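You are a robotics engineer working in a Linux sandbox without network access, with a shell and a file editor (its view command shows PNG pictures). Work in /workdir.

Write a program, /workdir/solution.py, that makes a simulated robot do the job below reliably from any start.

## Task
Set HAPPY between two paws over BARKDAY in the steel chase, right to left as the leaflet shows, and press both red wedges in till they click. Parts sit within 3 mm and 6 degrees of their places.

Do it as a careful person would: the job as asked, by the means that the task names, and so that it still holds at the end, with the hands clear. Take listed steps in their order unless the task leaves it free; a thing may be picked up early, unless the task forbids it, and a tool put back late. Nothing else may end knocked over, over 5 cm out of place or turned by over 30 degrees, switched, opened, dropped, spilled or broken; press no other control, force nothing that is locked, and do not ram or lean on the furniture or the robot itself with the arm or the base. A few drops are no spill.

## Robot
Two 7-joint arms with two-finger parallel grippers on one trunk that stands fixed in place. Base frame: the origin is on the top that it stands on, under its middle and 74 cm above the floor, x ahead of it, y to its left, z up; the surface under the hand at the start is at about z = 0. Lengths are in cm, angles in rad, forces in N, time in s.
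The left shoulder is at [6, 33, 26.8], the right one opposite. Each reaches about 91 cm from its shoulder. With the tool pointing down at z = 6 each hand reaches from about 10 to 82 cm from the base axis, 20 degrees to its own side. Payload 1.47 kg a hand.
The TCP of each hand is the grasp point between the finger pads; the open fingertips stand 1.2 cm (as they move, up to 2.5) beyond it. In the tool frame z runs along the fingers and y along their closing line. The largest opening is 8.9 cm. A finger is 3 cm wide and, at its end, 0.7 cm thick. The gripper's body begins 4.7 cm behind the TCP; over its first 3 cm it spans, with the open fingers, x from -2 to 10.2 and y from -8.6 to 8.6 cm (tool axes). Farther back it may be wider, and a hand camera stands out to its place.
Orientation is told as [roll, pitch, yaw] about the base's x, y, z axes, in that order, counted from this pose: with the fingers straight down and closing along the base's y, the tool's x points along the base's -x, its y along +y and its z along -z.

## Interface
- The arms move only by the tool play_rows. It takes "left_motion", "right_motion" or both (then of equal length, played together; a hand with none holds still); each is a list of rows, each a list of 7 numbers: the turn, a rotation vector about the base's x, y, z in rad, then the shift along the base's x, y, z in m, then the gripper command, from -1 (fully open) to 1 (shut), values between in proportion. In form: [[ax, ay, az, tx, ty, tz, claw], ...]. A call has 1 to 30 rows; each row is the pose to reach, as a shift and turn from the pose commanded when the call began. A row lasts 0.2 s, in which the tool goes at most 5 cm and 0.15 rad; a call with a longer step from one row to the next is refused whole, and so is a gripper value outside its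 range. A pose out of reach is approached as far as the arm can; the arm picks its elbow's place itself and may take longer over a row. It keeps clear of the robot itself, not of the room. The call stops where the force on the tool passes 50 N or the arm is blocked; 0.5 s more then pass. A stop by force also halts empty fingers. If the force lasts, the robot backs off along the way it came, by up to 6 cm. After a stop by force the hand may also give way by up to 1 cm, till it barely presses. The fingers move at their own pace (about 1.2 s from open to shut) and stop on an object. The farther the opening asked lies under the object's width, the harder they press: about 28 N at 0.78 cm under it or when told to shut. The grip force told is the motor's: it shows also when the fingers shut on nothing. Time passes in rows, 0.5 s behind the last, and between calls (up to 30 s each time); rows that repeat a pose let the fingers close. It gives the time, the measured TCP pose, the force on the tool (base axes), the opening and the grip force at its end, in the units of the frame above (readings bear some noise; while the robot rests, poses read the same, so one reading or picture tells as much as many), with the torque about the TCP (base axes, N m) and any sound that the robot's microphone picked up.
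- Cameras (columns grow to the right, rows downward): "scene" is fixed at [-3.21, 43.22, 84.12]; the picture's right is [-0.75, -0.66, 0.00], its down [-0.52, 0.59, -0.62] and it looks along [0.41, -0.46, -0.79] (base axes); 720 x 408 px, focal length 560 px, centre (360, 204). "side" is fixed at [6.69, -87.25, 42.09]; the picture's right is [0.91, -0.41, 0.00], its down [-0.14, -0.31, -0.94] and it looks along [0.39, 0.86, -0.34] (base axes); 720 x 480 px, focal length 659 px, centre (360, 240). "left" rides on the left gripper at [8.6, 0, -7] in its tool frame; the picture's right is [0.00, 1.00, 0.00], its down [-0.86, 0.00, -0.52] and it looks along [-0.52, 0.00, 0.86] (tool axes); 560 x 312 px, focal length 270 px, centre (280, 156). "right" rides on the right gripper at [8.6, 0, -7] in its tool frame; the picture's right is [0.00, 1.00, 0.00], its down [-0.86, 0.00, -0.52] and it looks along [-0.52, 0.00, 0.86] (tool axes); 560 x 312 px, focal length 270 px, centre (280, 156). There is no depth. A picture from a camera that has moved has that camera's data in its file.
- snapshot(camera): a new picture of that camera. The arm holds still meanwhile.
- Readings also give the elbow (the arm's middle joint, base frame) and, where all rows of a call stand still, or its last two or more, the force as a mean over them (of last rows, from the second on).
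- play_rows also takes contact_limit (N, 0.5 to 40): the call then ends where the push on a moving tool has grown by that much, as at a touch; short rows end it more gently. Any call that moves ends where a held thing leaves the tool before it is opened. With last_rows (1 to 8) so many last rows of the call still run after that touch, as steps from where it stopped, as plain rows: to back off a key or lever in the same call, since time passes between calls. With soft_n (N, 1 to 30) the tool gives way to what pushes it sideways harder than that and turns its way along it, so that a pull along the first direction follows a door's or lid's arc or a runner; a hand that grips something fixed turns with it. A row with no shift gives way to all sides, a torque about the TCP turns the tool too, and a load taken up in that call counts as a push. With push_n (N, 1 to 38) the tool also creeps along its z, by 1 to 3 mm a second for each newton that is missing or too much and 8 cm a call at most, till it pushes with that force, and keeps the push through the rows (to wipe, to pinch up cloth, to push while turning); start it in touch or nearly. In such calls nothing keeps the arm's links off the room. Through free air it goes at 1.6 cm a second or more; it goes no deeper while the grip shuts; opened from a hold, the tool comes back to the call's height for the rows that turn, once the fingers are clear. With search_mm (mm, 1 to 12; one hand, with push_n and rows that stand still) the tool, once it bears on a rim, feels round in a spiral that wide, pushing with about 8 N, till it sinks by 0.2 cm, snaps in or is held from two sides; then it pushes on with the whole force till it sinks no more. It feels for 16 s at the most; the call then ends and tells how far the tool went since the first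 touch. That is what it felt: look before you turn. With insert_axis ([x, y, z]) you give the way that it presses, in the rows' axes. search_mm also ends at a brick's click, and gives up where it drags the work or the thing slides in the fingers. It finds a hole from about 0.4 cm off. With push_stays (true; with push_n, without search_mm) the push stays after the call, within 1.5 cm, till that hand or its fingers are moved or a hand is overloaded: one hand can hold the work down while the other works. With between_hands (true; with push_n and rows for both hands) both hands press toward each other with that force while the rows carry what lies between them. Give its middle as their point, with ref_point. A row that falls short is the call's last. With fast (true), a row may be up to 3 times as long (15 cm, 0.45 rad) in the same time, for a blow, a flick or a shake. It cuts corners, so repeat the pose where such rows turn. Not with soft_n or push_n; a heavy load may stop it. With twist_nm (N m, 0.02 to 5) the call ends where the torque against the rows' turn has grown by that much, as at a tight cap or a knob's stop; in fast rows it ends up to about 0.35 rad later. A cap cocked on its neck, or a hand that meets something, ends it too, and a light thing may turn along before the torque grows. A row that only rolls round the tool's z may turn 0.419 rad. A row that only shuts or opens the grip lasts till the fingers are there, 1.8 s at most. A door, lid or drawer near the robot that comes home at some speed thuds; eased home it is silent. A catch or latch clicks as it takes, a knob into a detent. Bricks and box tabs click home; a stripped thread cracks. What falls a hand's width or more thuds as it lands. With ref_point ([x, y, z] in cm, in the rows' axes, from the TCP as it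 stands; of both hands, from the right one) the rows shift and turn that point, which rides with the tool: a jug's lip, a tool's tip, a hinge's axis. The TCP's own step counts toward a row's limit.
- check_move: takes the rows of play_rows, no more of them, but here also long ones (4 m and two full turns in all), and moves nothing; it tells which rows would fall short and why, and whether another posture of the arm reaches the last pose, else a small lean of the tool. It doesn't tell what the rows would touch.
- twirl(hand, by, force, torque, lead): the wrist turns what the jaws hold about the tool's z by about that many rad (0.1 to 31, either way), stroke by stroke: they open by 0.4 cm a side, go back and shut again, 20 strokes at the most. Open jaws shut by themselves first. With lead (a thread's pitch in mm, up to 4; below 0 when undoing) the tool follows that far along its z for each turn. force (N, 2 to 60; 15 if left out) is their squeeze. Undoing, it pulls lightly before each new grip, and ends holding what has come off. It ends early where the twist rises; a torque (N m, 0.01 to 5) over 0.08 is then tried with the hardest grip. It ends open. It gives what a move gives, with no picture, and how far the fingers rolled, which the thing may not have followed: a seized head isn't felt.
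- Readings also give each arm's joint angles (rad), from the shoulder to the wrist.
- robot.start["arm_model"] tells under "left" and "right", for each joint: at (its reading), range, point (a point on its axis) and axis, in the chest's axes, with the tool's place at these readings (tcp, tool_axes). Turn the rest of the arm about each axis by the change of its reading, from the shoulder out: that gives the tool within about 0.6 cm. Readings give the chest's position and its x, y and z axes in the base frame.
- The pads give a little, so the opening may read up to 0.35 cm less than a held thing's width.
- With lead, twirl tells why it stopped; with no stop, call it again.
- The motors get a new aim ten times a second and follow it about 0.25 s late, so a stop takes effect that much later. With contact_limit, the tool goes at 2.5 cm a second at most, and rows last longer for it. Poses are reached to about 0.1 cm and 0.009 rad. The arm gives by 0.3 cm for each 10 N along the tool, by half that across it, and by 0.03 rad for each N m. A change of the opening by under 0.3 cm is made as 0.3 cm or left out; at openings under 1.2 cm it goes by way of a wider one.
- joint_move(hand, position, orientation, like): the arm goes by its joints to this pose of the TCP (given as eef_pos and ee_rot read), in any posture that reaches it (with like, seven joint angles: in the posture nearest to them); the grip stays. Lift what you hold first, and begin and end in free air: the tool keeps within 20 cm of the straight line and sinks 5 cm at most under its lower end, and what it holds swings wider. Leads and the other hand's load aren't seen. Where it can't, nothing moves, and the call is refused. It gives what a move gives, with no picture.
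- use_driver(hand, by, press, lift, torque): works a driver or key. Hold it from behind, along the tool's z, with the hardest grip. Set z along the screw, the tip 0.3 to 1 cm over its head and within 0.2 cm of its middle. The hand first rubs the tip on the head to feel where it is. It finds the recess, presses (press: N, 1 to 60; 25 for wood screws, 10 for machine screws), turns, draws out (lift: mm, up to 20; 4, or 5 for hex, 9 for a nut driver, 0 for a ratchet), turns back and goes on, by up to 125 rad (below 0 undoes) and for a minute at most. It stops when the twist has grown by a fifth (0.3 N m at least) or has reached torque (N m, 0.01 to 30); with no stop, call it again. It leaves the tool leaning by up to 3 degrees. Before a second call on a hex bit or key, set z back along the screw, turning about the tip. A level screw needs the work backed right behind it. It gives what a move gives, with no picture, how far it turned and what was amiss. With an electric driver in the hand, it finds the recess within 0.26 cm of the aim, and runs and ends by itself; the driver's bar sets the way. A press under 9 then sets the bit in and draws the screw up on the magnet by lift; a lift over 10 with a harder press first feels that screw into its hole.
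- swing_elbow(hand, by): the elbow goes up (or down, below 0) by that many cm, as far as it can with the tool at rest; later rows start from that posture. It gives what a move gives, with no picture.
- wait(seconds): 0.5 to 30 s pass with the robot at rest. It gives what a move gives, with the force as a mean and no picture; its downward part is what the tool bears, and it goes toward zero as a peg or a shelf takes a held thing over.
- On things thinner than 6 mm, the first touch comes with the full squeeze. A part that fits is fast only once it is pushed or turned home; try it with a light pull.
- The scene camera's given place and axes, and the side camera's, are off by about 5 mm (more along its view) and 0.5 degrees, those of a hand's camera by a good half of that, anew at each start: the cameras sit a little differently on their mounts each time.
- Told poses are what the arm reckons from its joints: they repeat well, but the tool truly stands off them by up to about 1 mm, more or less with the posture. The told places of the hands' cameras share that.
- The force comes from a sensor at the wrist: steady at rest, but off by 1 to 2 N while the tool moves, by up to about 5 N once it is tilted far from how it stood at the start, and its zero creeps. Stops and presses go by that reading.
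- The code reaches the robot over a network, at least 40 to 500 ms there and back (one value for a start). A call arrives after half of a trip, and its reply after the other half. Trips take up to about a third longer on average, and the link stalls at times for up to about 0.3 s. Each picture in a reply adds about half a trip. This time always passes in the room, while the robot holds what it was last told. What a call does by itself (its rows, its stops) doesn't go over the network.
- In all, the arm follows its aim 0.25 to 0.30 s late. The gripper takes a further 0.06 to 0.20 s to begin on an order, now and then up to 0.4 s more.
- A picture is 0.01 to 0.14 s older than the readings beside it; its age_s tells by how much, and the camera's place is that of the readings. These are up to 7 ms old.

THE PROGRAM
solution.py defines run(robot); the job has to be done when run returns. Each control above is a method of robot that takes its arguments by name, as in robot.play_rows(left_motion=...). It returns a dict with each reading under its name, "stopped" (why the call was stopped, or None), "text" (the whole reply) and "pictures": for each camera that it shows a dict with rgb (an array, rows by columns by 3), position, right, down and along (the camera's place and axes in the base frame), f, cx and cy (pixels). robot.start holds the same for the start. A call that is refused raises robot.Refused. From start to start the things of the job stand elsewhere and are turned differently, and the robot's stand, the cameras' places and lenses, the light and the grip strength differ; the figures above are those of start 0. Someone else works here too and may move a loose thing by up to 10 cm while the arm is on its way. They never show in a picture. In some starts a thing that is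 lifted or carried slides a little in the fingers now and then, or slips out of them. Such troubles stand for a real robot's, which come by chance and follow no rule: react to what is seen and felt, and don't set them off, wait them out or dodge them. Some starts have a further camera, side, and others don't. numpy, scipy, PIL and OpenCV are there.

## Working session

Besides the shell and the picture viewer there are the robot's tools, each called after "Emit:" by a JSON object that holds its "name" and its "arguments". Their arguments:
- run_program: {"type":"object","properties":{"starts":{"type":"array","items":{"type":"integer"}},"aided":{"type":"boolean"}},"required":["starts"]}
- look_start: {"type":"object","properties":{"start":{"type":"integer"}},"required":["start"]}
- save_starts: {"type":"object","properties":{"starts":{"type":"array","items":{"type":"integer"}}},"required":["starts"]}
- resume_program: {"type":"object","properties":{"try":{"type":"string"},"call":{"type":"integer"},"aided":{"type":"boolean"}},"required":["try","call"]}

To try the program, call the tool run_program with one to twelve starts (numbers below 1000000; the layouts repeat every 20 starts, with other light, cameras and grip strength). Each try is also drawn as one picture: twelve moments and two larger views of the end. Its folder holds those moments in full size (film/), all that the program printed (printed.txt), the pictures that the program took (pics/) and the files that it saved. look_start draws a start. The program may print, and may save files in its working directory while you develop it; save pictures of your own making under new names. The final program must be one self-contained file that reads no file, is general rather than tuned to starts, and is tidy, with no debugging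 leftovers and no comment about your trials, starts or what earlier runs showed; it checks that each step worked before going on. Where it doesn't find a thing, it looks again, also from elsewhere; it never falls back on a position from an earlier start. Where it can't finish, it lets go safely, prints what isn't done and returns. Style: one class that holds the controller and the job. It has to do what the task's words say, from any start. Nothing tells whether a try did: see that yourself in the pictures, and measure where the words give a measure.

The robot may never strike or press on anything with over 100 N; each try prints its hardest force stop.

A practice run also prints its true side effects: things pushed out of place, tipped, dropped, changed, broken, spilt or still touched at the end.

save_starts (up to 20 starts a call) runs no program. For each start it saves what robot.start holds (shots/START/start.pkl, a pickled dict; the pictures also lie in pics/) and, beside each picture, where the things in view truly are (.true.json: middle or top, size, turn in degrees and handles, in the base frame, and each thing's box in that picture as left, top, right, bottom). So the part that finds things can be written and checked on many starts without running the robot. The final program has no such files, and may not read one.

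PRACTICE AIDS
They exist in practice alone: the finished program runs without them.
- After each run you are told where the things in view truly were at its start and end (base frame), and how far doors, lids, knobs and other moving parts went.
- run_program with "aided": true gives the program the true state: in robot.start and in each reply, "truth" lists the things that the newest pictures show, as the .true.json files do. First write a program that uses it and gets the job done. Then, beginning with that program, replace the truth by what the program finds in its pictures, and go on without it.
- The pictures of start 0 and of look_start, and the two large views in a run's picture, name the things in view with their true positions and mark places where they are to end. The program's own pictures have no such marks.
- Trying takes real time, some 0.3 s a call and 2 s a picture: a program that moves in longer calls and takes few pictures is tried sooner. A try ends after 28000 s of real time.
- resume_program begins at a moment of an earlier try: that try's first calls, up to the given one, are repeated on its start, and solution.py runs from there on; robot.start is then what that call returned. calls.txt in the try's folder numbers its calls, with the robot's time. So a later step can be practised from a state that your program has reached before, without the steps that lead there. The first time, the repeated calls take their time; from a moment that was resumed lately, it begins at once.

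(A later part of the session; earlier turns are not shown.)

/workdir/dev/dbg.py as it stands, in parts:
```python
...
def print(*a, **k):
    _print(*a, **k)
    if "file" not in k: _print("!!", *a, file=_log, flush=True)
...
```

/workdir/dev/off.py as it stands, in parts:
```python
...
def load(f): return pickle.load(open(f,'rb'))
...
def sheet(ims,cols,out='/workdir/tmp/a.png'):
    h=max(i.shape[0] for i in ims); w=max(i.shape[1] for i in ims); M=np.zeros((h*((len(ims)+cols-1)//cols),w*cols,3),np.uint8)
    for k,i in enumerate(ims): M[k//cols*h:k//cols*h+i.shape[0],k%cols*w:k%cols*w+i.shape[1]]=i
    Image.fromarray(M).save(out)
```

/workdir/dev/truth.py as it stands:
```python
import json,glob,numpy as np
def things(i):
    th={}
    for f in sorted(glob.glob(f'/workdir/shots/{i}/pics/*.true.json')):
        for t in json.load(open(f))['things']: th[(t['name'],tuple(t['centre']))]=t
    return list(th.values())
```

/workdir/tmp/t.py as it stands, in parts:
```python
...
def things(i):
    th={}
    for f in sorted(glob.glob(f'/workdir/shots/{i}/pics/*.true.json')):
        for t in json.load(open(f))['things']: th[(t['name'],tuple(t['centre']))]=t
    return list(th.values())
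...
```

```bash
cd /workdir; sed -n 420,1010p dev/main.py
```

```text
    def polar(self, hand, pose):
        """A hand's pose round its column: radius, bearing, height, twist from facing the column, and lean."""
        x, y = pose[:2, 3] - self.arms[hand].column
        bearing, yaw = np.arctan2(y, x), heading(pose)
        lean = turn(np.eye(4), frame(yaw=-yaw) @ pose)
        return np.array([np.hypot(x, y), bearing, pose[2, 3], (yaw - bearing) % (2 * np.pi), *lean])

    def unpolar(self, hand, values):
        radius, bearing, z, twist = values[:4]
        pose = frame(*self.arms[hand].column, z, bearing) @ frame(radius, yaw=twist)
        pose[:3, :3] = pose[:3, :3] @ Rotation.from_rotvec(values[4:]).as_matrix()
        return pose

    def joints(self, hand, pose):
        """Joint angles for a pose with the elbow straight up, or None if it is not well within reach."""
        arm = self.arms[hand]
        _, bearing, _, twist = self.polar(hand, pose)[:4]
        angles = np.array([bearing * arm.axes[0, 2], 0, 0, 2.2, 0, 0.9, (twist - np.pi) * arm.axes[6, 2]])
        for _ in range(30):
            link, points, axes = np.eye(4), [], []
            spins = Rotation.from_rotvec(arm.axes * (angles - arm.angles)[:, None]).as_matrix()
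            for point, axis, spin in zip(arm.points, arm.axes, spins):
                points.append(apply(link, point))
                axes.append(link[:3, :3] @ axis)
                link[:3, 3] += link[:3, :3] @ (point - spin @ point)
                link[:3, :3] = link[:3, :3] @ spin
            tool = link @ arm.tool
            error = np.r_[(pose[:3, 3] - tool[:3, 3]) / 30, turn(tool, pose), -angles[2]]
            if np.abs(error).max() < 1e-3:
                margins = np.array([0.1, 0.1, 0, 0.05, 0.8, 0.1, 0.15])
                inside = np.all((angles > arm.limits[:, 0] + margins) & (angles < arm.limits[:, 1] - margins))
                bent = angles[3] > 0.9 and angles[5] > 0.08
                return angles if inside and bent and abs(twist - np.pi) < np.pi - 0.22 else None
            jacobian = np.vstack([np.cross(axes, tool[:3, 3] - points).T / 30, np.transpose(axes), np.eye(7)[2]])
            step = np.linalg.solve(jacobian.T @ jacobian + 1e-4 * np.eye(7), jacobian.T @ error)
            angles = angles + step * min(1, 0.4 / np.abs(step).max())
        return None

    def rest_pose(self, hand):
        return self.unpolar(hand, [25, 0.5 * SIDE[hand], 30, np.pi, 0, 0, 0])

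    # ------------------------------------------------------------------ room to move

    @staticmethod
    def hand_points(opening):
        """Points on the skin of a hand, in its own frame."""
        reach = opening / 2
        fingers = [(x, side * (reach + y), rise - FINGERTIP) for x in np.linspace(-1.5, 1.5, 5) for side in (1, -1)
                   for rise in (0, 0.7, 1.4, 2.5, 4, 6) for y in (0, 0.72 + 0.45 * max(rise - 0.7, 0))]
        body = product((-2.2, 2.2), (-reach - 4.2, 0, reach + 4.2), (4.7, 8))
        camera = product((-10.2, -7), (-2.2, 2.2), (4.7, 8))
        wrist = [(5 * np.cos(a), 5 * np.sin(a), z) for a in np.arange(8) * np.pi / 4 for z in (9, 14, 20, 26)]
        return np.array([*fingers, *body, *camera, *wrist])

    def solids(self, but=None):
        """The known things as boxes: pose of the middle and half size."""
        boxes = [(frame(z=11.5), (10.3, 3.5, 2.8)), (frame(z=20), (5, 5, 20))]
        boxes += [(case, (*CASE_HALF, CASE_TOP)) for case in self.cases]
        boxes += [(piece.pose, piece.half) for piece in self.stock if piece is not but]
        if self.chase is not None:
            boxes.append((self.chase, (*CHASE_HALF, CHASE_TOP)))
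            boxes += [(self.chase @ slot.seen, slot.half) for slot in self.slots if slot.seen is not None]
        return boxes

    @staticmethod
    def cells(points):
        """Row and column of the map under each point."""
        size = 2 * np.array(MAP_HALF) * MAP_SCALE
        index = np.clip((points[:, :2] - MAP_CENTRE + MAP_HALF) * MAP_SCALE, 0, size - 1).astype(int)
        return index[:, 1], index[:, 0]

    @staticmethod
    def gap_to(boxes, points):
        """Distance of each point from the nearest box, below zero inside one."""
        gaps = np.full(len(points), np.inf)
        for pose, half in boxes:
            out = np.abs((points - pose[:3, 3]) @ pose[:3, :3]) - half
            gaps = np.minimum(gaps, np.linalg.norm(np.maximum(out, 0), axis=1) + np.minimum(out.max(axis=1), 0))
        return gaps

    def clearance(self, hand, poses, opening, but=None):
        """The least gap between the hand, at any of these poses, and everything else."""
        skin = self.hand_points(opening)
        points = np.vstack([apply(pose, skin) for pose in poses])
        gaps = [self.gap_to(self.solids(but), points), points[:, 2] - self.terrain[self.cells(points)]]
        for name, arm in self.arms.items():
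            gaps.append(np.linalg.norm(points[:, :2] - arm.column, axis=1) - np.where(points[:, 2] > 18, 9.5, 7.5))
            if name != hand:
                gaps.append(np.linalg.norm(points - apply(self.rest_pose(name), [0, 0, 10]), axis=1) - 14)
        return min(gap.min() for gap in gaps)

    def possible(self, hand, poses, opening, but=None):
        return (self.clearance(hand, poses, opening, but) > 0.05
                and all(self.joints(hand, pose) is not None for pose in poses))

    def map_table(self, views):
        """Notes where the mat is bare, and bounds the height of whatever else stands on it by a steep slope."""
        for view in views:
            self.mat_seen |= self.flatten(view, frame(*MAP_CENTRE), MAP_HALF, MAP_SCALE, "mat")[0] > 0.5
        rows, columns = np.indices(self.mat_seen.shape).reshape(2, -1)
        ground = np.c_[(np.c_[columns, rows] + 0.5) / MAP_SCALE + MAP_CENTRE - MAP_HALF, np.zeros(len(rows))]
        low = self.mat_seen | (self.gap_to(self.solids(), ground) < 3).reshape(self.mat_seen.shape)
        inside = cv2.distanceTransform(np.uint8(~low), cv2.DIST_L2, 5) / MAP_SCALE
        self.terrain = np.clip(1.7 * (inside - 1), 0, 25)

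    # ------------------------------------------------------------------ moving

    def play(self, poses, **guards):
        """Moves the working hand through the poses. Returns False where a guard ended the move."""
        arm = self.arm
        for first in range(0, len(poses), 25):
            start, part = arm.aim, poses[first:first + 25]
            claw = 1 - 2 * arm.opening / FULL_OPENING
            rows = [[*turn(start, pose), *(pose[:3, 3] - start[:3, 3]) / 100, claw] for pose in part]
            self.state = self.robot.play_rows(**{f"{self.hand}_motion": np.array(rows).tolist()}, **guards)
            self.clicked |= "snap" in self.state["text"] or "click" in self.state["text"]
            now, stopped = self.measured(), self.state["stopped"]
            distance, angle = apart(now, part[-1])
            arm.aim = part[-1]
            if stopped and "row's line" in stopped:
                way = part[-1][:3, 3] - start[:3, 3]
                arm.aim = frame(*way * (way @ (now[:3, 3] - start[:3, 3])) / max(way @ way, 1e-9)) @ start
                return False
            if stopped or distance > 1.8 or angle > 0.1:
                arm.aim = now
                raise RuntimeError(stopped or "the arm fell short")
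        return True

    def straight(self, goal, step=2.5, **guards):
        start = self.arm.aim
        distance, angle = apart(start, goal)
        count = int(max(1, np.ceil(distance / step), np.ceil(angle / 0.11)))
        poses = [frame(*start[:3, 3] + (goal - start)[:3, 3] * k / count) for k in range(1, count + 1)]
        for k, pose in enumerate(poses, 1):
            pose[:3, :3] = Rotation.from_rotvec(turn(start, goal) * k / count).as_matrix() @ start[:3, :3]
        return self.play([*poses, goal], **guards)

    def shift(self, offset, **options):
        return self.straight(frame(*offset) @ self.arm.aim, **options)

    def rise(self, height=CARRY_HEIGHT):
        if self.arm.aim[2, 3] < height - 0.1:
            self.shift([0, 0, height - self.arm.aim[2, 3]], step=1.5)

    def route(self, goal, lift):
        """Poses of a swing round the column that keeps the wrist within its turn, lifted on the way."""
        a, b = self.polar(self.hand, self.arm.aim), self.polar(self.hand, goal)
        top = np.eye(7)[2] * lift
        corners = [a, a + top, b + top, b] if lift else [a, b]
        values = []
        for a, b in zip(corners, corners[1:]):
            way = b - a
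            length = np.linalg.norm([way[0], way[1] * max(a[0], b[0]), way[2]])
            angle = abs(way[1] + way[3]) + np.linalg.norm(way[4:])
            count = int(max(np.ceil(length / 3), np.ceil(angle / 0.11), 1)) + 1
            pace = np.minimum(2, np.minimum(np.arange(count) + 1, count - np.arange(count)))
            values += [a + way * share for share in np.cumsum(pace) / pace.sum()]
        return [self.unpolar(self.hand, value) for value in values]

    def travel(self, goal):
        """Takes the working hand through free air to a pose, by the lowest route that is clear."""
        routes = [self.route(goal, lift) for lift in (0, 4, 10, 18)]
        room = [self.clearance(self.hand, poses, self.arm.opening, self.load) for poses in routes]
        poses = routes[int(np.argmax(np.minimum(room, 1.0)))]
        self.play([*poses, goal])
        # The aim is only known by reckoning, so it is drawn toward the readings whenever the hand is free.
        aim, now = self.arm.aim, self.measured()
        self.arm.aim = frame(*aim[:3, 3] + 0.3 * (now - aim)[:3, 3])
        self.arm.aim[:3, :3] = Rotation.from_rotvec(0.3 * turn(aim, now)).as_matrix() @ aim[:3, :3]

    def feed(self, offset, limit, enough=0.0):
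        """Moves gently by offset, easing off where it only rubs. Returns how far short a firm touch left it.

        A touch within enough of the end is taken as firm.
        """
        way = np.array(offset) / np.linalg.norm(offset)
        left, idle = np.linalg.norm(offset), self.force
        for _ in range(5):
            start = self.arm.aim[:3, 3]
            if self.shift(way * left, step=0.2 if abs(way[2]) > 0.5 else 0.1, contact_limit=limit):
                return 0.0
            gone = way @ (self.arm.aim[:3, 3] - start)
            left -= gone
            if left < enough or gone < 0.06:
                break
            push = self.force - idle
            push[2] = 0
            self.shift(np.clip((push - way * (way @ push)) / SIDE_STIFFNESS, -0.2, 0.2))
        return left

    def set_opening(self, opening):
        self.arm.opening = opening
        self.play([self.arm.aim])

    def reset_posture(self):
        """Brings the working arm to its rest pose with the elbow straight up."""
        goal = self.rest_pose(self.hand)
        self.state = self.robot.joint_move(
            hand=self.hand, position=goal[:3, 3].tolist(), orientation=[0.0, 0.0, float(heading(goal))],
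            like=self.joints(self.hand, goal).tolist())
        self.arm.aim = goal

    def park(self):
        self.rise()
        if apart(self.arm.aim, self.rest_pose(self.hand))[0] > 1:
            self.travel(self.rest_pose(self.hand))
        if abs(self.state[f"{self.hand}_joint angles"][2]) > 0.3:
            self.reset_posture()

    def use(self, hand):
        """Makes a hand the working one; the other rests out of the way."""
        if hand != self.hand or abs(self.state[f"{hand}_joint angles"][2]) > 1.0:
            self.park()
        self.hand = hand

    def wake(self):
        for hand in SIDE:
            self.hand = hand
            values = self.polar(hand, self.arm.aim)
            self.rise(33)
            self.straight(self.unpolar(hand, [min(values[0], 32), values[1], self.arm.aim[2, 3], *values[3:]]))
        for hand in SIDE:
            self.hand = hand
            self.reset_posture()

    # ------------------------------------------------------------------ looking round

    @staticmethod
    def vantage(point, yaw, distance, pitch=0.31):
        """The pose of a hand whose camera has the point in the middle of what its fingers leave open."""
        ray = np.array([np.sin(0.31), 0, -np.cos(0.31)])
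        return frame(*point, yaw, pitch) @ frame(*-(CAMERA_IN_HAND + distance * ray))

    def nearest_hand(self, point):
        return min(SIDE, key=lambda hand: np.linalg.norm(point[:2] - self.arms[hand].column))

    def view_of(self, point, yaws, distance):
        """A picture of a point by the working hand, from the first of the yaws that it can take."""
        for farther, yaw, pitch in product((0, 6, 12), yaws, (0.31, 0.0)):
            pose = self.vantage(point, yaw, distance + farther, pitch)
            if self.possible(self.hand, [pose], self.arm.opening + 2, self.load):
                self.travel(pose)
                return self.look()
        return None

    def broadside(self, pose):
        """Yaws of the working hand that lay a pose's x axis across the picture, or nearly; the best first."""
        twist = self.polar(self.hand, self.arm.aim)[3]
        sides = sorted((np.pi / 2, -np.pi / 2), key=lambda k: abs(self.polar(self.hand, pose @ frame(yaw=k))[3] - twist))
        return [heading(pose) + side + skew for skew in (0, 0.4, -0.4, 0.9, -0.9) for side in sides]

    def survey(self):
        """Finds the chase and the two cases from above, with more views for as long as one is missing."""
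        views = []
        for x, y in ((28, 13), (30, 26), (38, 8), (22, 4)):
            for hand in sorted(SIDE, key=lambda hand: hand != self.hand):
                self.use(hand)
                self.set_opening(FULL_OPENING)
                pose = frame(x, y * SIDE[hand], 38, pitch=0.35)
                if self.joints(hand, pose) is None:
                    pose = frame(x, y * SIDE[hand], 38, -0.7 * SIDE[hand], 0.35)
                self.travel(pose)
                views.append(self.look())
            chase = self.match_chase(views, frame(*MAP_CENTRE), MAP_HALF)
            self.cases = self.match_cases(views)
            if chase.score > 0.7 and len(self.cases) == 2:
                break
        if chase.score < 0.5:
            raise RuntimeError("the chase is not to be seen")
        self.chase = chase.pose
        self.map_table(views)

    def calibrate(self):
        """Finds how the working hand's camera really sits, from views of the chase from all round."""
        self.set_opening(4.0)
        shots = []
        start = self.polar(self.hand, self.chase)[1]
        rounds = [(0.6, 24, 0), (1.6, 17, 5), (2.6, 26, 0), (3.7, 17, 5), (4.7, 24, 0), (5.7, 17, 5)]
        if self.polar(self.hand, self.arm.aim)[3] > np.pi:
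            rounds.reverse()
        for twist, distance, along in rounds:
            side = -np.sign(np.cos(start + twist - heading(self.chase)))
            point = apply(self.chase, [along * side, 0, CHASE_TOP])
            view = self.view_of(point, [start + twist + k for k in (0, 0.3, -0.3)], distance)
            pose = view and self.spot_chase(view, self.chase, ROUGHLY_LEVEL)
            if pose is not None:
                shots.append((view, pose))
                self.chase = frame(*pose[:2, 3], yaw=heading(pose))
        if not self.solve_mount(shots):
            raise RuntimeError(f"the views of the {self.hand} camera do not agree")

    def solve_mount(self, shots):
        """Fits the camera's mount and one pose of the chase to all the shots; False if they disagree."""
        if len(shots) < 4:
            return False
        spread = np.array([0.3, 0.3, 0.3, 0.01, 0.01, 0.01])
        base, values = self.chase, np.zeros(9)
        poses = [pose for _, pose in shots]

        def chase(values):
            return base @ frame(values[6], values[7], yaw=values[8])

        def errors(values):
            mount, pose = frame(*values[:6]), chase(values)
            return np.concatenate([0.5 * self.misfit(view, pose, found, view.told @ mount)
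                                   for (view, _), found in zip(shots, edges)] + [values[:6] / spread])

        for _ in range(3):
            edges = [[self.find_edges(view, pose, outline, 1.5) for outline in self.chase_outline]
                     for (view, _), pose in zip(shots, poses)]
            values = least_squares(errors, values, x_scale=np.r_[spread, 0.3, 0.3, 0.01], max_nfev=60).x
            for view, _ in shots:
                view.pose = view.told @ frame(*values[:6])
            poses = [chase(values)] * len(shots)
        poses = [self.fit_chase(view, chase(values)) for view, _ in shots]
        if any(pose is None or apart(pose, chase(values))[0] > 0.12 for pose in poses):
            return False
        self.mounts[self.hand], self.chase = frame(*values[:6]), chase(values)
        return True

    def read_case(self, case):
        """The pieces in a case, row by row, from as many views as it takes to see all of it."""
        self.use(self.nearest_hand(case[:3, 3]))
        corners = apply(case, [[x, y, POCKET_FLOOR + TYPE_HEIGHT] for x in np.linspace(-9.8, 9.8, 7)
                               for y in (-4.4, 4.4)])
        hidden, pieces = np.ones(len(corners), bool), []
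        for _ in range(3):
            view = self.view_of(corners[hidden].mean(axis=0), self.broadside(case), 24)
            if view is None:
                break
            yaws = np.radians([side + k for side in (0, 180) for k in (-4, 0, 4)])
            found = self.read(view, case @ frame(z=POCKET_FLOOR), CASE_HALF, yaws)
            pieces += [new for new in found if all(apart(new.pose, piece.pose)[0] > 1.5 for piece in pieces)]
            pixels = self.project(view, corners).astype(np.float32)[None]
            hidden &= cv2.remap(view.layers["open"], pixels, None, cv2.INTER_LINEAR)[0] < 1
            if not hidden.any():
                break
        # Faces that look alike upside down stand the way that the others in their case do.
        alike = ("H", "O", WEDGE)
        ahead = sum((piece.pose[:3, 0] for piece in pieces if piece.name not in alike), 0.1 * case[:3, 0])
        for piece in pieces:
            if piece.name in alike and piece.pose[:3, 0] @ ahead < 0:
                piece.pose = piece.pose @ frame(yaw=np.pi)
        local = np.linalg.inv(case)
        return sorted(pieces, key=lambda piece: ((local @ piece.pose)[1, 3] < 0, (local @ piece.pose)[0, 3]))

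    def take_stock(self):
        order = sorted(range(len(self.cases)), key=lambda k: self.nearest_hand(self.cases[k][:3, 3]) != self.hand)
        found = {k: self.read_case(self.cases[k]) for k in order}
        self.stock = [piece for k in sorted(found) for piece in found[k]]

    def find_chase(self):
        """Looks the chase up again with the working hand, from farther away each time."""
        for distance in (26, 36, 42):
            view = self.view_of(self.chase[:3, 3], self.broadside(self.chase), distance)
            pose = view and self.spot_chase(view, self.chase)
            if pose is not None:
                self.chase = pose
                self.map_table([view])
                return view
        raise RuntimeError("the chase is not where it was")

    # ------------------------------------------------------------------ planning

    def setting_grip(self, piece, flip):
        """The hand's pose in the frame of a piece that it sets: flush with its leading side, well off its foot."""
        return frame(piece.half[0] - FINGER_HALF_WIDTH - 0.15, 0, GRIP_ABOVE_FOOT + FINGERTIP - piece.half[2], flip)

    @staticmethod
    def above(pose, height=CARRY_HEIGHT):
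        return frame(z=max(height - pose[2, 3], 2.5)) @ pose

    def outlook(self, slot, grip):
        """The pose over a slot, moved along the line till the camera sees the marks at the near end."""
        local = self.above(slot.place @ grip)
        side = -np.sign(local[0, 0])
        local[0, 3] = side * max(side * local[0, 3], 3.0)
        return self.chase @ local

    def can_set(self, hand, piece, slot, grip):
        seat = self.chase @ frame(-0.1) @ slot.place @ grip
        return self.possible(hand, [seat, frame(*-0.5 * self.chase[:3, 0]) @ seat, self.outlook(slot, grip)],
                             DEPTH + 1, piece)

    def plan_setting(self, piece, slot):
        """The best hand and grip that take a piece straight to its slot, or None."""
        if piece.pose[2, 2] < 0.97:
            return None
        plans = []
        for hand, flip in product(SIDE, (0, np.pi)):
            grip = self.setting_grip(piece, flip)
            ends = [self.polar(hand, pose @ grip) for pose in (piece.pose, self.chase @ slot.place)]
            cost = (max(end[0] for end in ends) / 8 + abs(ends[0][3] - ends[1][3]) + (hand != self.hand)
                    + sum(max(0, abs(end[3] - np.pi) - 2.4) for end in ends) * 3)
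            plans.append(Record(cost=cost, hand=hand, piece=piece, grip=grip, width=DEPTH, goal=None))
        for plan in sorted(plans, key=lambda plan: plan.cost):
            pose = piece.pose @ plan.grip
            if (self.possible(plan.hand, [pose, self.above(pose)], DEPTH + 1, piece)
                    and self.can_set(plan.hand, piece, slot, plan.grip)):
                return plan
        return None

    def free_spots(self, piece):
        """Places on the bare mat with room all round, the nearest to the piece and the chase first."""
        room = cv2.distanceTransform(np.uint8(self.mat_seen), cv2.DIST_L2, 5) / MAP_SCALE
        spots = np.array([(x, y, 1.0) for x in range(10, 56, 3) for y in range(-54, 55, 3)])
        room = np.minimum(room[self.cells(spots)], self.gap_to(self.solids(piece), spots))
        cost = sum(np.linalg.norm(spots - pose[:3, 3], axis=1) for pose in (piece.pose, self.chase))
        cost -= 4 * np.minimum(room, 7)
        return [spots[k, :2] for k in np.argsort(cost) if room[k] > 3.5]

    def holds(self, piece):
        """All the ways to take a piece as it lies, the least leaning first."""
        plans = []
        up = int(np.abs(piece.pose[2, :3]).argmax())
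        for lean, axis, sign in product(np.radians([0, 12, -12, 22, -22, 30, -30]), (1, 0, 2), (1, -1)):
            if axis == up:
                continue
            square = np.eye(4)
            square[:3, 1], square[:3, 2] = sign * np.eye(3)[axis], np.sign(piece.pose[2, up]) * np.eye(3)[up]
            square[:3, 0] = np.cross(square[:3, 1], square[:3, 2])
            tips = 0.85 - piece.half[up] + FINGER_HALF_WIDTH * abs(np.sin(lean))
            grip = square @ frame(z=tips, pitch=lean) @ frame(z=FINGERTIP)
            pose, width = piece.pose @ grip, 2 * piece.half[axis]
            for hand in sorted(SIDE, key=lambda hand: self.polar(hand, pose)[0]):
                if self.possible(hand, [pose, self.above(pose)], width + 0.9, piece):
                    plans.append(Record(hand=hand, piece=piece, grip=grip, width=width, goal=None))
        return plans

    def plan_relay(self, piece, slot):
        """A way to stand a piece on the mat so that it can be set from there, or None."""
        holds = self.holds(piece)
        for spot in self.free_spots(piece)[:60] if holds else []:
            for spin in (0, 0.6, -0.6, 1.2, -1.2, 2.0, -2.0, np.pi):
                goal = frame(*spot, piece.half[2], heading(piece.pose) + spin)
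                stock, stood = self.stock, Record(name=piece.name, half=piece.half, pose=goal)
                self.stock = [other for other in stock if other is not piece]
                settable = self.plan_setting(stood, slot)
                self.stock = stock
                for plan in holds[:8] if settable else []:
                    pose = goal @ plan.grip
                    if self.possible(plan.hand, [pose, self.above(pose)], plan.width + 0.9, piece):
                        plan.goal = goal
                        return plan
        return None

    def plan(self, slot):
        for piece in self.stock:
            plan = piece.name == slot.name and (self.plan_setting(piece, slot) or self.plan_relay(piece, slot))
            if plan:
                return plan
        raise RuntimeError(f"no {slot.name} is in sight and within reach")

    # ------------------------------------------------------------------ handling a piece

    def holding(self):
        return abs(self.state[f"{self.hand}_opening"] - self.load.width) < 0.35

    def check_load(self):
        if not self.holding():
            raise RuntimeError(f"the {self.load.name} is no longer between the fingers")

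    def pick(self, plan):
        piece = plan.piece
        self.use(plan.hand)
        self.arm.opening = plan.width + (1.1 if plan.width == DEPTH else 0.9)
        self.travel(self.above(piece.pose @ plan.grip))
        seen = self.spot(self.look(), piece, piece.pose)
        if seen is None or seen.name != piece.name:
            raise RuntimeError(f"the {piece.name} is not where it was")
        piece.pose = seen.pose
        pose = piece.pose @ plan.grip
        self.travel(frame(z=2.2) @ pose)
        if self.feed([0, 0, -2.2], 5) > 0.15:
            raise RuntimeError(f"the fingers met something over the {piece.name}")
        self.set_opening(0)
        self.stock.remove(piece)
        self.load, piece.width, piece.grip = piece, plan.width, plan.grip
        self.check_load()
        self.straight(self.above(self.arm.aim), step=1.2)
        self.check_load()

    def release(self):
        piece, self.load = self.load, None
        self.set_opening(piece.width + 0.9)
        self.straight(self.above(self.arm.aim), step=1.5)
        return piece

    def put_down(self, goal):
        pose = goal @ self.load.grip
        self.travel(self.above(pose))
        self.check_load()
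        self.straight(frame(z=1.5) @ pose)
        self.feed([0, 0, -2.0], 4, enough=2.0)
        piece = self.release()
        piece.pose = goal
        self.stock.insert(0, piece)

    def insert(self, slot):
        """Lowers the held piece into the channel, slides it up to its neighbour and checks that it stands there."""
        piece = self.load
        self.travel(self.outlook(slot, piece.grip))
        view = self.look()
        self.check_load()
        pose = self.fit_chase(view, self.chase)
        if pose is None or apart(pose, self.chase)[0] > 1:
            raise RuntimeError("the chase is not where it was")
        self.chase = pose

        gap = 0.0 if slot.name == WEDGE else 0.45
        seat = self.chase @ frame(-gap) @ slot.place @ piece.grip
        self.travel(frame(z=4.5) @ seat)
        self.straight(frame(z=2.9) @ seat)
        self.check_load()
        high = self.feed([0, 0, -3.3], 6, enough=0.62) - 0.4
        if high > 0.5:
            raise RuntimeError(f"the {piece.name} does not go into the channel")
        if gap:
            self.shift([0, 0, 0.06])
            self.feed(self.chase[:3, 0] * (gap + 0.8), 4, enough=0.92)
        self.release()

        seen = self.spot(self.look(), piece, self.chase @ slot.place)
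        if seen is None or seen.name != slot.name:
            raise RuntimeError(f"the {piece.name} is not seen in its place")
        slot.seen = np.linalg.inv(self.chase) @ seen.pose

    def lock(self, slot):
        """Presses a wedge down with the shut fingertips till it clicks."""
        top = CHANNEL_FLOOR + WEDGE_HEIGHT + FINGERTIP
        options = [(hand, frame(slot.place[0, 3] - back, slot.place[1, 3], top, yaw))
                   for back, yaws in ((0.25, (np.pi / 2, -np.pi / 2)), (1.1, (0, np.pi)))
                   for hand in sorted(SIDE, key=lambda hand: hand != self.hand) for yaw in yaws]
        for hand, local in options:
            if self.possible(hand, [self.chase @ frame(z=0.4) @ local, self.above(self.chase @ local)], 0):
                break
        else:
            raise RuntimeError("a wedge is out of reach")
        self.use(hand)
        self.find_chase()
        self.arm.opening = 0
        self.travel(self.above(self.chase @ local))
        self.straight(frame(z=1.2) @ self.chase @ local)
        idle = self.force[2]
        self.feed([0, 0, -1.6], 3, enough=1.6)
        for _ in range(20):
            self.shift([0, 0, -0.1])
            push = self.force[2] - idle
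            if push > 41 or (self.clicked and push > 10):
                break
        self.arm.aim = self.arm.aim.copy()
        self.rise()
        slot.locked = self.clicked
        if not slot.locked:
            raise RuntimeError("a wedge did not click")

    # ------------------------------------------------------------------ the job

    def advance(self, slot):
        """One step toward a filled slot."""
        if slot.seen is not None:
            self.lock(slot)
            return
        plan = self.plan(slot)
        self.clicked = False
        self.pick(plan)
        if plan.goal is None:
            self.insert(slot)
        else:
            self.put_down(plan.goal)

    def open_slots(self):
        return [slot for slot in self.slots if slot.seen is None or (slot.name == WEDGE and not slot.locked)]

    def work(self):
        self.wake()
        self.survey()
        for hand in sorted(SIDE, key=lambda hand: hand != self.hand):
            self.use(hand)
            self.calibrate()
        self.take_stock()
        while self.open_slots():
            self.advance(self.open_slots()[0])
        self.park()


def run(robot):
    Typesetter(robot).work()
```

```bash
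cd /workdir; cat dev/dbg.py dev/off.py dev/pk.py; cat tmp/t6.py; ls shots shots/0 shots/0/pics; cat shots/0/pics/*scene*.true.json | head -c 3000
```

```text
import pickle, sys, traceback, time
np.set_printoptions(precision=2, suppress=True, linewidth=200)
_log = open("log.txt", "w")
def _say(*a):
    print(*a, file=_log, flush=True)
def _xyy(p): return np.r_[p[:3, 3], np.degrees(heading(p))]
class _Spy:
    def __init__(s, robot):
        s.r, s.start, s.Refused, s.n, s.k, s.t, s.prev = robot, robot.start, robot.Refused, 0, 0, None, {}
    def __getattr__(s, name):
        def call(**kw):
            o = getattr(s.r, name)(**kw); s.k += 1; t = s.t; h = t.hand
            who = [f.name for f in traceback.extract_stack()[:-1] if f.name in vars(Typesetter) and f.name not in ("play", "work", "look")]
            who = ">".join(who[-3:])
            if name == "snapshot":
                s.n += 1; c = kw["camera"]
                keep = {k: getattr(t, k) for k in ("mounts", "chase", "cases", "stock", "slots", "load", "mat_seen", "terrain")}
                pickle.dump({"pic": dict(o["pictures"][c]), "truth": o.get("truth"), "hand": c, "who": who, "self": keep,
                             "last": {k: v for k, v in t.state.items() if k not in ("pictures", "arm_model", "truth")}}, open(f"{s.n:03d}.pkl", "wb"))
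                _say(f"#{s.k} PIC {s.n:03d} {c} {who}")
            elif name != "check_move":
                extra = [l[:150] for l in o["text"].split("\n") if not l.startswith(("left_", "right_", "chest", "time")) and "row's line" not in l]
                _say(f"#{s.k} {o['time']} {h[0]} {who}", np.array(o[h + "_eef_pos"]), np.array(o[h + "_ee_rot"]), "F", o[h + "_ft_force"], "op", o[h + "_opening"],
                     "j3", round(o[h + "_joint angles"][2], 1), "TOUCH" if "row's line" in o["text"] else "", *extra)
            return o
        return call
def _wrap(name):
    f = getattr(Typesetter, name)
    def g(self, *a, **k):
        out = f(self, *a, **k)
        if name == "plan": _say("== PLAN", a[0].name, out.hand, "from", _xyy(out.piece.pose), "up", out.piece.pose[2, :3], "width", out.width, "goal", None if out.goal is None else _xyy(out.goal))
        if name == "spot": _say("   spot", None if out is None else (out.name, round(float(out.score), 2), round(out.fit, 2), _xyy(np.linalg.inv(a[2]) @ out.pose)))
        if name == "fit_chase": _say("   chase", None if out is None else _xyy(np.linalg.inv(a[1]) @ out))
        if name == "feed": _say("   feed left", round(out, 2))
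        if name == "read_case": _say("   case", " ".join(f"{p.name}:{p.score:.2f}" for p in out))
        if name == "survey": _say("   survey", _xyy(self.chase), [_xyy(c) for c in self.cases])
        if name == "solve_mount": _say("   mount", out, self.mounts.get(self.hand, np.eye(4))[:3, 3])
        return out
    setattr(Typesetter, name, g)
for _n in ("plan", "spot", "fit_chase", "feed", "read_case", "survey", "solve_mount"):
    _wrap(_n)
_print = print
def print(*a, **k):
    _print(*a, **k)
    if "file" not in k: _print("!!", *a, file=_log, flush=True)
def run(robot):
    spy = _Spy(robot); t = Typesetter(spy); spy.t = t
    try:
        t.work()
    except Exception:
        _say(traceback.format_exc()); print("ENDED:", traceback.format_exc().split("\n")[-2][:200], "| open", len(t.open_slots()))
        for c in (t.hand, "scene", "side"):
            try: t.look(c)
            except Exception: pass
"""offline helpers: fake robot + views from saved pkl"""
import sys,pickle,glob,time; sys.path.insert(0,'/workdir/dev')
import numpy as np, main
from main import *
from truth import things
from PIL import Image
np.set_printoptions(precision=2,suppress=True,linewidth=190)
def load(f): return pickle.load(open(f,'rb'))
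def setter(i): return Typesetter(Record(start=load(f'/workdir/shots/{i%20}/start.pkl')))
def view(t,f):
    d=load(f) if isinstance(f,str) else f; t.state=d['last']; t.hand=d['hand'] if d['hand'] in SIDE else t.hand; return t.develop(d['hand'],d['pic'])
def xyy(p): return np.r_[p[:3,3],np.degrees(heading(p))]
def chase_truth(i):
    ch=[x for x in things(i%20) if 'chase' in x['name']][0]; return frame(*ch['centre'][:2],0,np.radians(ch['yaw']))
def overlay(t,v,rgb,items,s=1):
    im=cv2.resize(np.clip(rgb*1.3,0,255).astype(np.uint8),None,fx=s,fy=s,interpolation=cv2.INTER_CUBIC)
    for pose,ols in items:
        for o in ols:
            for u in t.project(v,apply(pose,o.points)):
                if np.abs(u).max()<2000: cv2.circle(im,tuple(np.round((u+.5)*s-.5).astype(int).tolist()),0,(255,255,0),-1)
    return im
def sheet(ims,cols,out='/workdir/tmp/a.png'):
    h=max(i.shape[0] for i in ims); w=max(i.shape[1] for i in ims); M=np.zeros((h*((len(ims)+cols-1)//cols),w*cols,3),np.uint8)
    for k,i in enumerate(ims): M[k//cols*h:k//cols*h+i.shape[0],k%cols*w:k%cols*w+i.shape[1]]=i
    Image.fromarray(M).save(out)
import sys,pickle,numpy as np
from PIL import Image
def mont(files,out,cols,scale):
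    ims=[Image.fromarray(pickle.load(open(f,'rb'))['pic']['rgb'][::-1,::-1]) for f in files]
    ims=[i.resize((int(i.width*scale),int(i.height*scale)),Image.LANCZOS) for i in ims]
    w=max(i.width for i in ims); h=max(i.height for i in ims)
    M=Image.new('RGB',(w*cols,h*((len(ims)+cols-1)//cols)))
    for k,i in enumerate(ims): M.paste(i,((k%cols)*w,(k//cols)*h))
    M.save(out)
if __name__=='__main__': mont(sys.argv[4:],sys.argv[1],int(sys.argv[2]),float(sys.argv[3]))
from off import *
G,X,A=load('tmp/G1.pkl')
for i in (0,1,2,9,10,15):
    t=setter(i); d=f'runs/008_start{i}'; fs=sorted(glob.glob(d+'/*survey.pkl')); t0=time.time()
    V=[view(t,f) for f in (fs[1],fs[3])]
    c=t.match_chase(V,frame(*MAP_CENTRE),MAP_HALF); ct=chase_truth(i)
    cs=t.match(V,frame(*MAP_CENTRE,CASE_TOP),MAP_HALF,[({"wood": 1.0}, *t.border(CASE_HALF))],np.radians(np.arange(-180,0,3)))
    print(i,'chase',round(c.score,2),xyy(np.linalg.inv(ct)@c.pose),'cases',[(round(x.score,2),xyy(x.pose)) for x in cs],round(time.time()-t0,1))
    t.chase=c.pose; t.cases=t.match_cases(V)
    for h in SIDE:
        shots=[]; t.chase=c.pose; t0=time.time()
        for f in sorted(glob.glob(d+'/*chase.pkl')):
            if load(f)['hand']!=h: continue
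            v=view(t,f); p=t.spot_chase(v,t.chase,ROUGHLY_LEVEL)
            if p is None: print('   none',f); continue
            shots.append((v,p))
        ok=t.solve_mount(shots)
        print('  ',h,ok,len(shots),'chase',xyy(np.linalg.inv(ct)@t.chase),'mount',t.mounts.get(h,np.eye(4))[:3,3],'b2',X[i,h][:3],'spread',np.array([apart(t.fit(v,t.chase,t.chase_outline)[0],t.chase)[0] for v,p in shots]),round(time.time()-t0,1))
        case=t.cases[0 if h=='left' else 1]
        f=[f for f in sorted(glob.glob(d+'/*tray.pkl')) if load(f)['hand']==h]
        for f in (f[0],f[-1]):
            v=view(t,f); t0=time.time()
            P=t.read(v,case@frame(z=POCKET_FLOOR),CASE_HALF,np.radians([s+k for s in (0,180) for k in (-4,0,4)]))
            L=np.linalg.inv(case); P.sort(key=lambda p:((L@p.pose)[1,3]<0,(L@p.pose)[0,3]))
            T=things(i); err=[min(np.linalg.norm(p.pose[:2,3]-x['centre'][:2]) for x in T) for p in P]
            0 and print('      ',' '.join(f'{p.name[:3]}:{p.score:.2f}/{p.fit:.2f}/{e:.2f}' for p,e in zip(P,err)),round(time.time()-t0,1))
shots:
0
1
10
11
12
13
14
15
16
17
18
19
2
3
4
5
6
7
8
9

shots/0:
pics
start.pkl

shots/0/pics:
000_left.json
000_left.png
000_left.true.json
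000_right.json
000_right.png
000_right.true.json
000_scene.json
000_scene.png
000_scene.true.json
000_side.json
000_side.png
000_side.true.json
{"time_s": 0.0, "things": [{"name": "steel type chase", "centre": [37.1, -5.5, 0.9], "size": [20.0, 11.6, 1.7], "yaw": 79.0, "tilt": 0, "foot_top_z": [0.0, 1.7], "box": [314, 164, 437, 260]}, {"name": "paw print type", "centre": [36.2, 15.2, 3.6], "size": [2.3, 2.5, 2.3], "yaw": -92.0, "tilt": 0, "foot_top_z": [2.4, 4.7], "box": [289, 266, 311, 289]}, {"name": "letter h type", "centre": [43.0, -39.8, 3.6], "size": [2.1, 2.5, 2.3], "yaw": -69.0, "tilt": 0, "foot_top_z": [2.4, 4.7], "box": [451, 85, 466, 99]}, {"name": "letter a type", "centre": [36.0, 11.0, 3.6], "size": [2.2, 2.5, 2.3], "yaw": -92.0, "tilt": 0, "foot_top_z": [2.4, 4.7], "box": [308, 251, 328, 272]}, {"name": "letter p type", "centre": [30.3, 19.7, 3.6], "size": [1.9, 2.5, 2.3], "yaw": -92.0, "tilt": 0, "foot_top_z": [2.4, 4.7], "box": [296, 306, 316, 328]}, {"name": "letter p type", "centre": [38.4, -28.0, 3.6], "size": [1.9, 2.5, 2.3], "yaw": -69.0, "tilt": 0, "foot_top_z": [2.4, 4.7], "box": [436, 124, 451, 138]}, {"name": "letter y type", "centre": [36.7, 27.8, 3.6], "size": [2.1, 2.5, 2.3], "yaw": -92.0, "tilt": 0, "foot_top_z": [2.4, 4.7], "box": [229, 316, 251, 340]}, {"name": "paw print type", "centre": [31.3, -26.3, 3.6], "size": [2.3, 2.5, 2.3], "yaw": -69.0, "tilt": 0, "foot_top_z": [2.4, 4.7], "box": [459, 144, 476, 161]}, {"name": "letter b type", "centre": [36.3, 19.4, 3.6], "size": [2.0, 2.5, 2.3], "yaw": -92.0, "tilt": 0, "foot_top_z": [2.4, 4.7], "box": [270, 283, 291, 305]}, {"name": "letter a type", "centre": [30.0, 11.3, 3.6], "size": [2.2, 2.5, 2.3], "yaw": -92.0, "tilt": 0, "foot_top_z": [2.4, 4.7], "box": [333, 272, 354, 294]}, {"name": "letter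 r type", "centre": [34.4, -34.1, 3.6], "size": [2.0, 2.5, 2.3], "yaw": -69.0, "tilt": 0, "foot_top_z": [2.4, 4.7], "box": [469, 117, 485, 132]}, {"name": "letter k type", "centre": [30.7, 28.1, 3.6], "size": [2.2, 2.5, 2.3], "yaw": -92.0, "tilt": 0, "foot_top_z": [2.4, 4.7], "box": [254, 341, 277, 366]}, {"name": "letter d type", "centre": [36.9, -24.1, 3.6], "size": [2.1, 2.5, 2.3], "yaw": -69.0, "tilt": 0, "foot_top_z": [2.4, 4.7], "box": [430, 137, 446, 153]}, {"name": "letter a type", "centre": [41.5, -35.8, 3.6], "size": [2.2, 2.5, 2.3], "yaw": -69.0, "tilt": 0, "foot_top_z": [2.4, 4.7], "box": [446, 97, 461, 112]}, {"name": "letter y type", "centre": [35.9, -38.0, 3.6], "size": [2.1, 2.5, 2.3], "yaw": -69.0, "tilt": 0, "foot_top_z": [2.4, 4.7], "box": [474, 103, 489, 118]}, {"name": "red locking wedge", "centre": [30.2, 15.5, 3.5], "size": [1.4, 2.5, 2.1], "yaw": -92.0, "tilt": 0, "foot_top_z": [2.4, 4.5], "box": [316, 290, 334, 309]}]}
```

```bash
cd /workdir; export PYTHONPATH=dev:$PYTHONPATH; python3 - <<'E'
from off import *
for i in range(20):
    T=things(i)
    c=[x for x in T if 'chase' in x['name']][0]
    P=np.array([x['centre'] for x in T if 'chase' not in x['name']])
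    rl=np.hypot(P[:,0]-6,P[:,1]-33); rr=np.hypot(P[:,0]-6,P[:,1]+33)
    print(i,c['centre'][:2],c['yaw'],'n',len(T),'x',P[:,0].min(),P[:,0].max(),'y',P[:,1].min(),P[:,1].max(),'minr',rl.min().round(1),rr.min().round(1), 'side' in load(f'shots/{i}/start.pkl')['pictures'])
ims=[np.array(Image.open(f'shots/{i}/pics/000_scene.png').convert('RGB').resize((480,272))) for i in range(20)]
sheet(ims,4)
E
```

```text
0 [37.1, -5.5] 79.0 n 16 x 30.0 43.0 y -39.8 28.1 minr 25.2 26.2 True
1 [34.9, 2.2] -18.0 n 16 x 29.1 41.7 y -31.0 38.2 minr 23.4 28.0 True
2 [34.0, -14.4] 173.0 n 16 x 28.5 44.3 y -55.2 15.5 minr 29.9 32.7 True
3 [26.9, -3.4] -90.0 n 16 x 18.9 33.7 y -41.4 33.3 minr 18.3 14.9 True
4 [22.6, -14.7] 93.0 n 16 x 14.8 30.7 y -50.6 22.1 minr 15.5 18.7 True
5 [31.9, -13.9] 53.0 n 16 x 25.5 38.6 y -49.8 22.4 minr 22.5 26.6 True
6 [28.3, -9.4] 158.0 n 16 x 21.5 34.5 y -42.8 25.9 minr 19.1 18.1 True
7 [25.5, -0.6] 149.0 n 16 x 16.1 28.2 y -36.0 33.1 minr 14.3 13.5 True
8 [31.2, -3.7] -68.0 n 16 x 22.1 34.9 y -39.4 31.7 minr 21.7 20.9 True
9 [37.7, 0.8] -91.0 n 16 x 27.7 43.9 y -37.1 36.8 minr 22.5 27.4 True
10 [32.3, -4.6] 144.0 n 16 x 28.9 41.0 y -36.2 29.6 minr 23.4 27.9 True
11 [33.0, -12.8] 149.0 n 16 x 25.0 38.0 y -46.1 22.2 minr 22.7 22.6 True
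12 [20.4, -15.9] -85.0 n 16 x 13.8 24.4 y -47.7 22.5 minr 13.8 12.6 True
13 [27.8, -20.3] -81.0 n 16 x 12.9 31.4 y -55.3 16.8 minr 20.1 16.7 True
14 [30.7, 1.6] 39.0 n 16 x 25.6 37.4 y -31.5 37.1 minr 22.3 23.8 True
15 [34.9, -9.7] -155.0 n 16 x 28.0 40.9 y -43.9 23.1 minr 31.1 24.3 True
16 [33.2, -0.3] 24.0 n 16 x 27.5 38.7 y -33.1 38.7 minr 23.7 25.0 True
17 [31.5, -17.3] -99.0 n 16 x 25.9 38.1 y -54.1 17.5 minr 30.8 25.5 True
18 [30.6, -7.7] 138.0 n 16 x 26.0 35.8 y -45.9 24.5 minr 23.3 21.2 True
19 [35.7, -5.5] 174.0 n 16 x 24.7 39.9 y -37.6 32.9 minr 18.9 25.2 True
```

View /workdir/tmp/a.png

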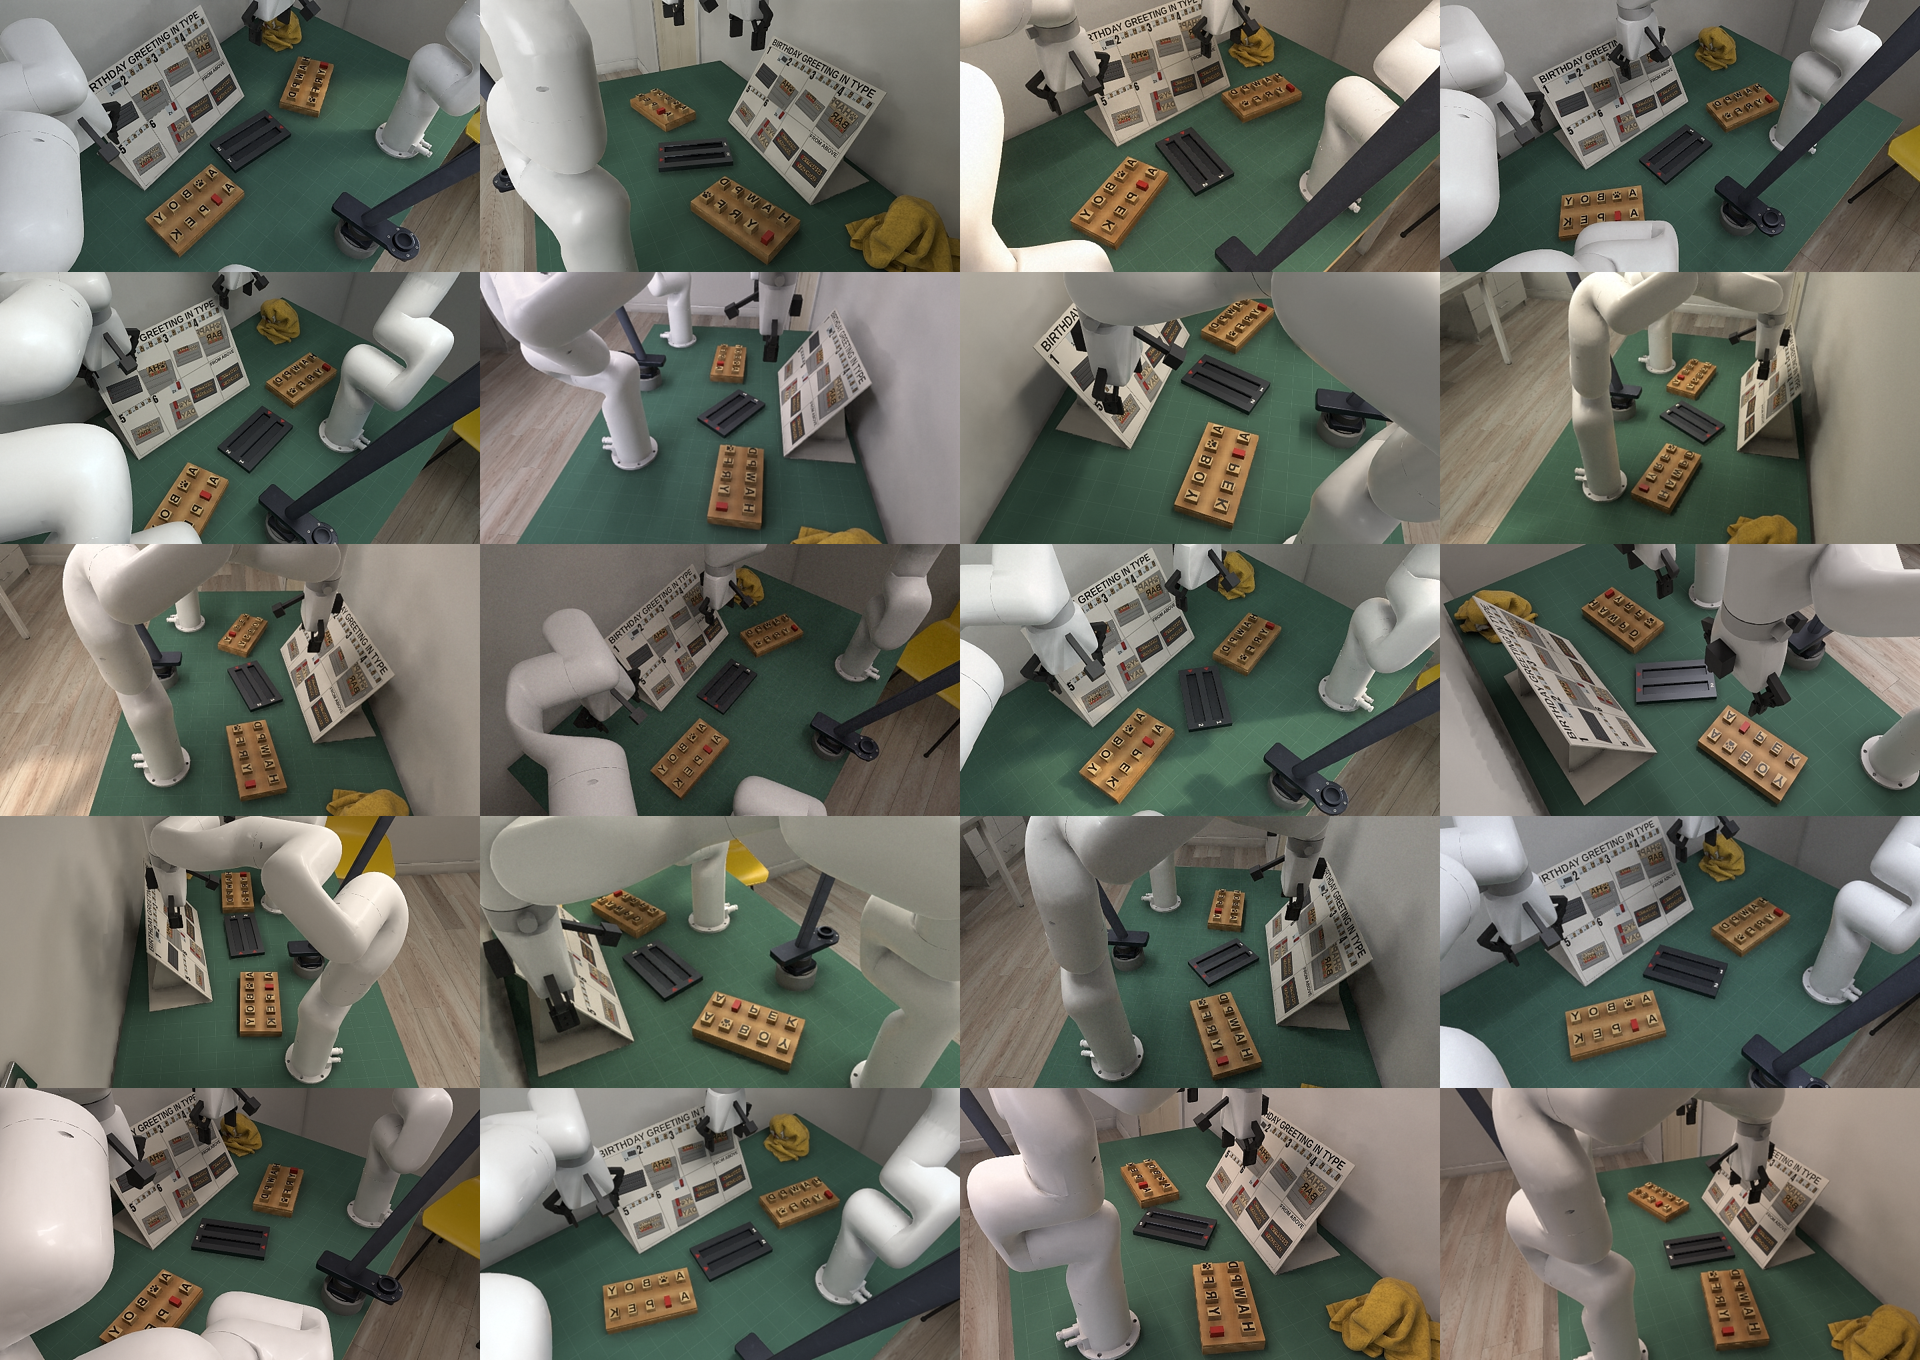

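```bash
cd /workdir; export PYTHONPATH=dev:$PYTHONPATH; python3 - <<'E'
from off import *
ims=[np.array(Image.open(f'shots/{i}/pics/000_{c}.png').convert('RGB')) for i in (0,12) for c in ('scene','side') if glob.glob(f'shots/{i}/pics/000_{c}.png')]
print(len(ims))
sheet(ims,2)
E
cut -c1-170 runs/011_start12/log.txt | grep -v "^joints" | tail -30
```

```text
4
#78 210.4 r put_down>release>set_opening [ 30.98 -26.99   3.3 ] [ 0.    0.   -1.58] F [-0.2, 0.1, -0.3] op 3.44 j3 -0.3  right joints allow a turn about the tool's z of: 
#79 212.5 r put_down>release>straight [ 31.   -27.    10.49] [ 0.    0.   -1.58] F [0.0, 0.1, -0.1] op 3.44 j3 -0.2  right joints allow a turn about the tool's z of: [5.0
== PLAN H left from [ 31.   -27.     1.17 -90.48] up [-0.  0.  1.] width 2.52 goal None
#80 217.8 r use>park>travel [ 27.94 -45.04  30.  ] [0.   0.   2.64] F [-0.2, -0.1, -0.4] op 3.44 j3 -0.1  right joints allow a turn about the tool's z of: [4.712, -4.712]
#81 223.9 l advance>pick>travel [48.21 18.27 30.2 ] [-0.  -0.   2.6] F [0.7, -0.4, 0.6] op 3.72 j3 0.6  left joints allow a turn about the tool's z of: [2.793, -3.316]
#82 228.9 l advance>pick>travel [ 33.96 -24.88  24.56] [-0.02  0.03  1.63] F [-0.4, -1.0, 3.1] op 4.4 j3 0.8  left joints allow a turn about the tool's z of: [3.142, -3.3
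Traceback (most recent call last):
  File "solution.py", line 1058, in run
    t.work()
    ~~~~~~^^
  File "solution.py", line 1002, in work
    self.advance(self.open_slots()[0])
    ~~~~~~~~~~~~^^^^^^^^^^^^^^^^^^^^^^
  File "solution.py", line 985, in advance
    self.pick(plan)
    ~~~~~~~~~^^^^^^
  File "solution.py", line 886, in pick
    self.travel(self.above(piece.pose @ plan.grip))
    ~~~~~~~~~~~^^^^^^^^^^^^^^^^^^^^^^^^^^^^^^^^^^^^
  File "solution.py", line 584, in travel
    self.play([*poses, goal])
    ~~~~~~~~~^^^^^^^^^^^^^^^^
  File "solution.py", line 545, in play
    raise RuntimeError(stopped or "the arm fell short")
RuntimeError: stopped in row 21 (left hand): the force on the tool passed its limit at 57 N (the readings are from after the stop); the commanded pose is now the measured

!! ENDED: RuntimeError: stopped in row 21 (left hand): the force on the tool passed its limit at 57 N (the readings are from after the stop); the commanded pose is now th
#83 PIC 021 left 
#84 PIC 022 scene 
#85 PIC 023 side 
```

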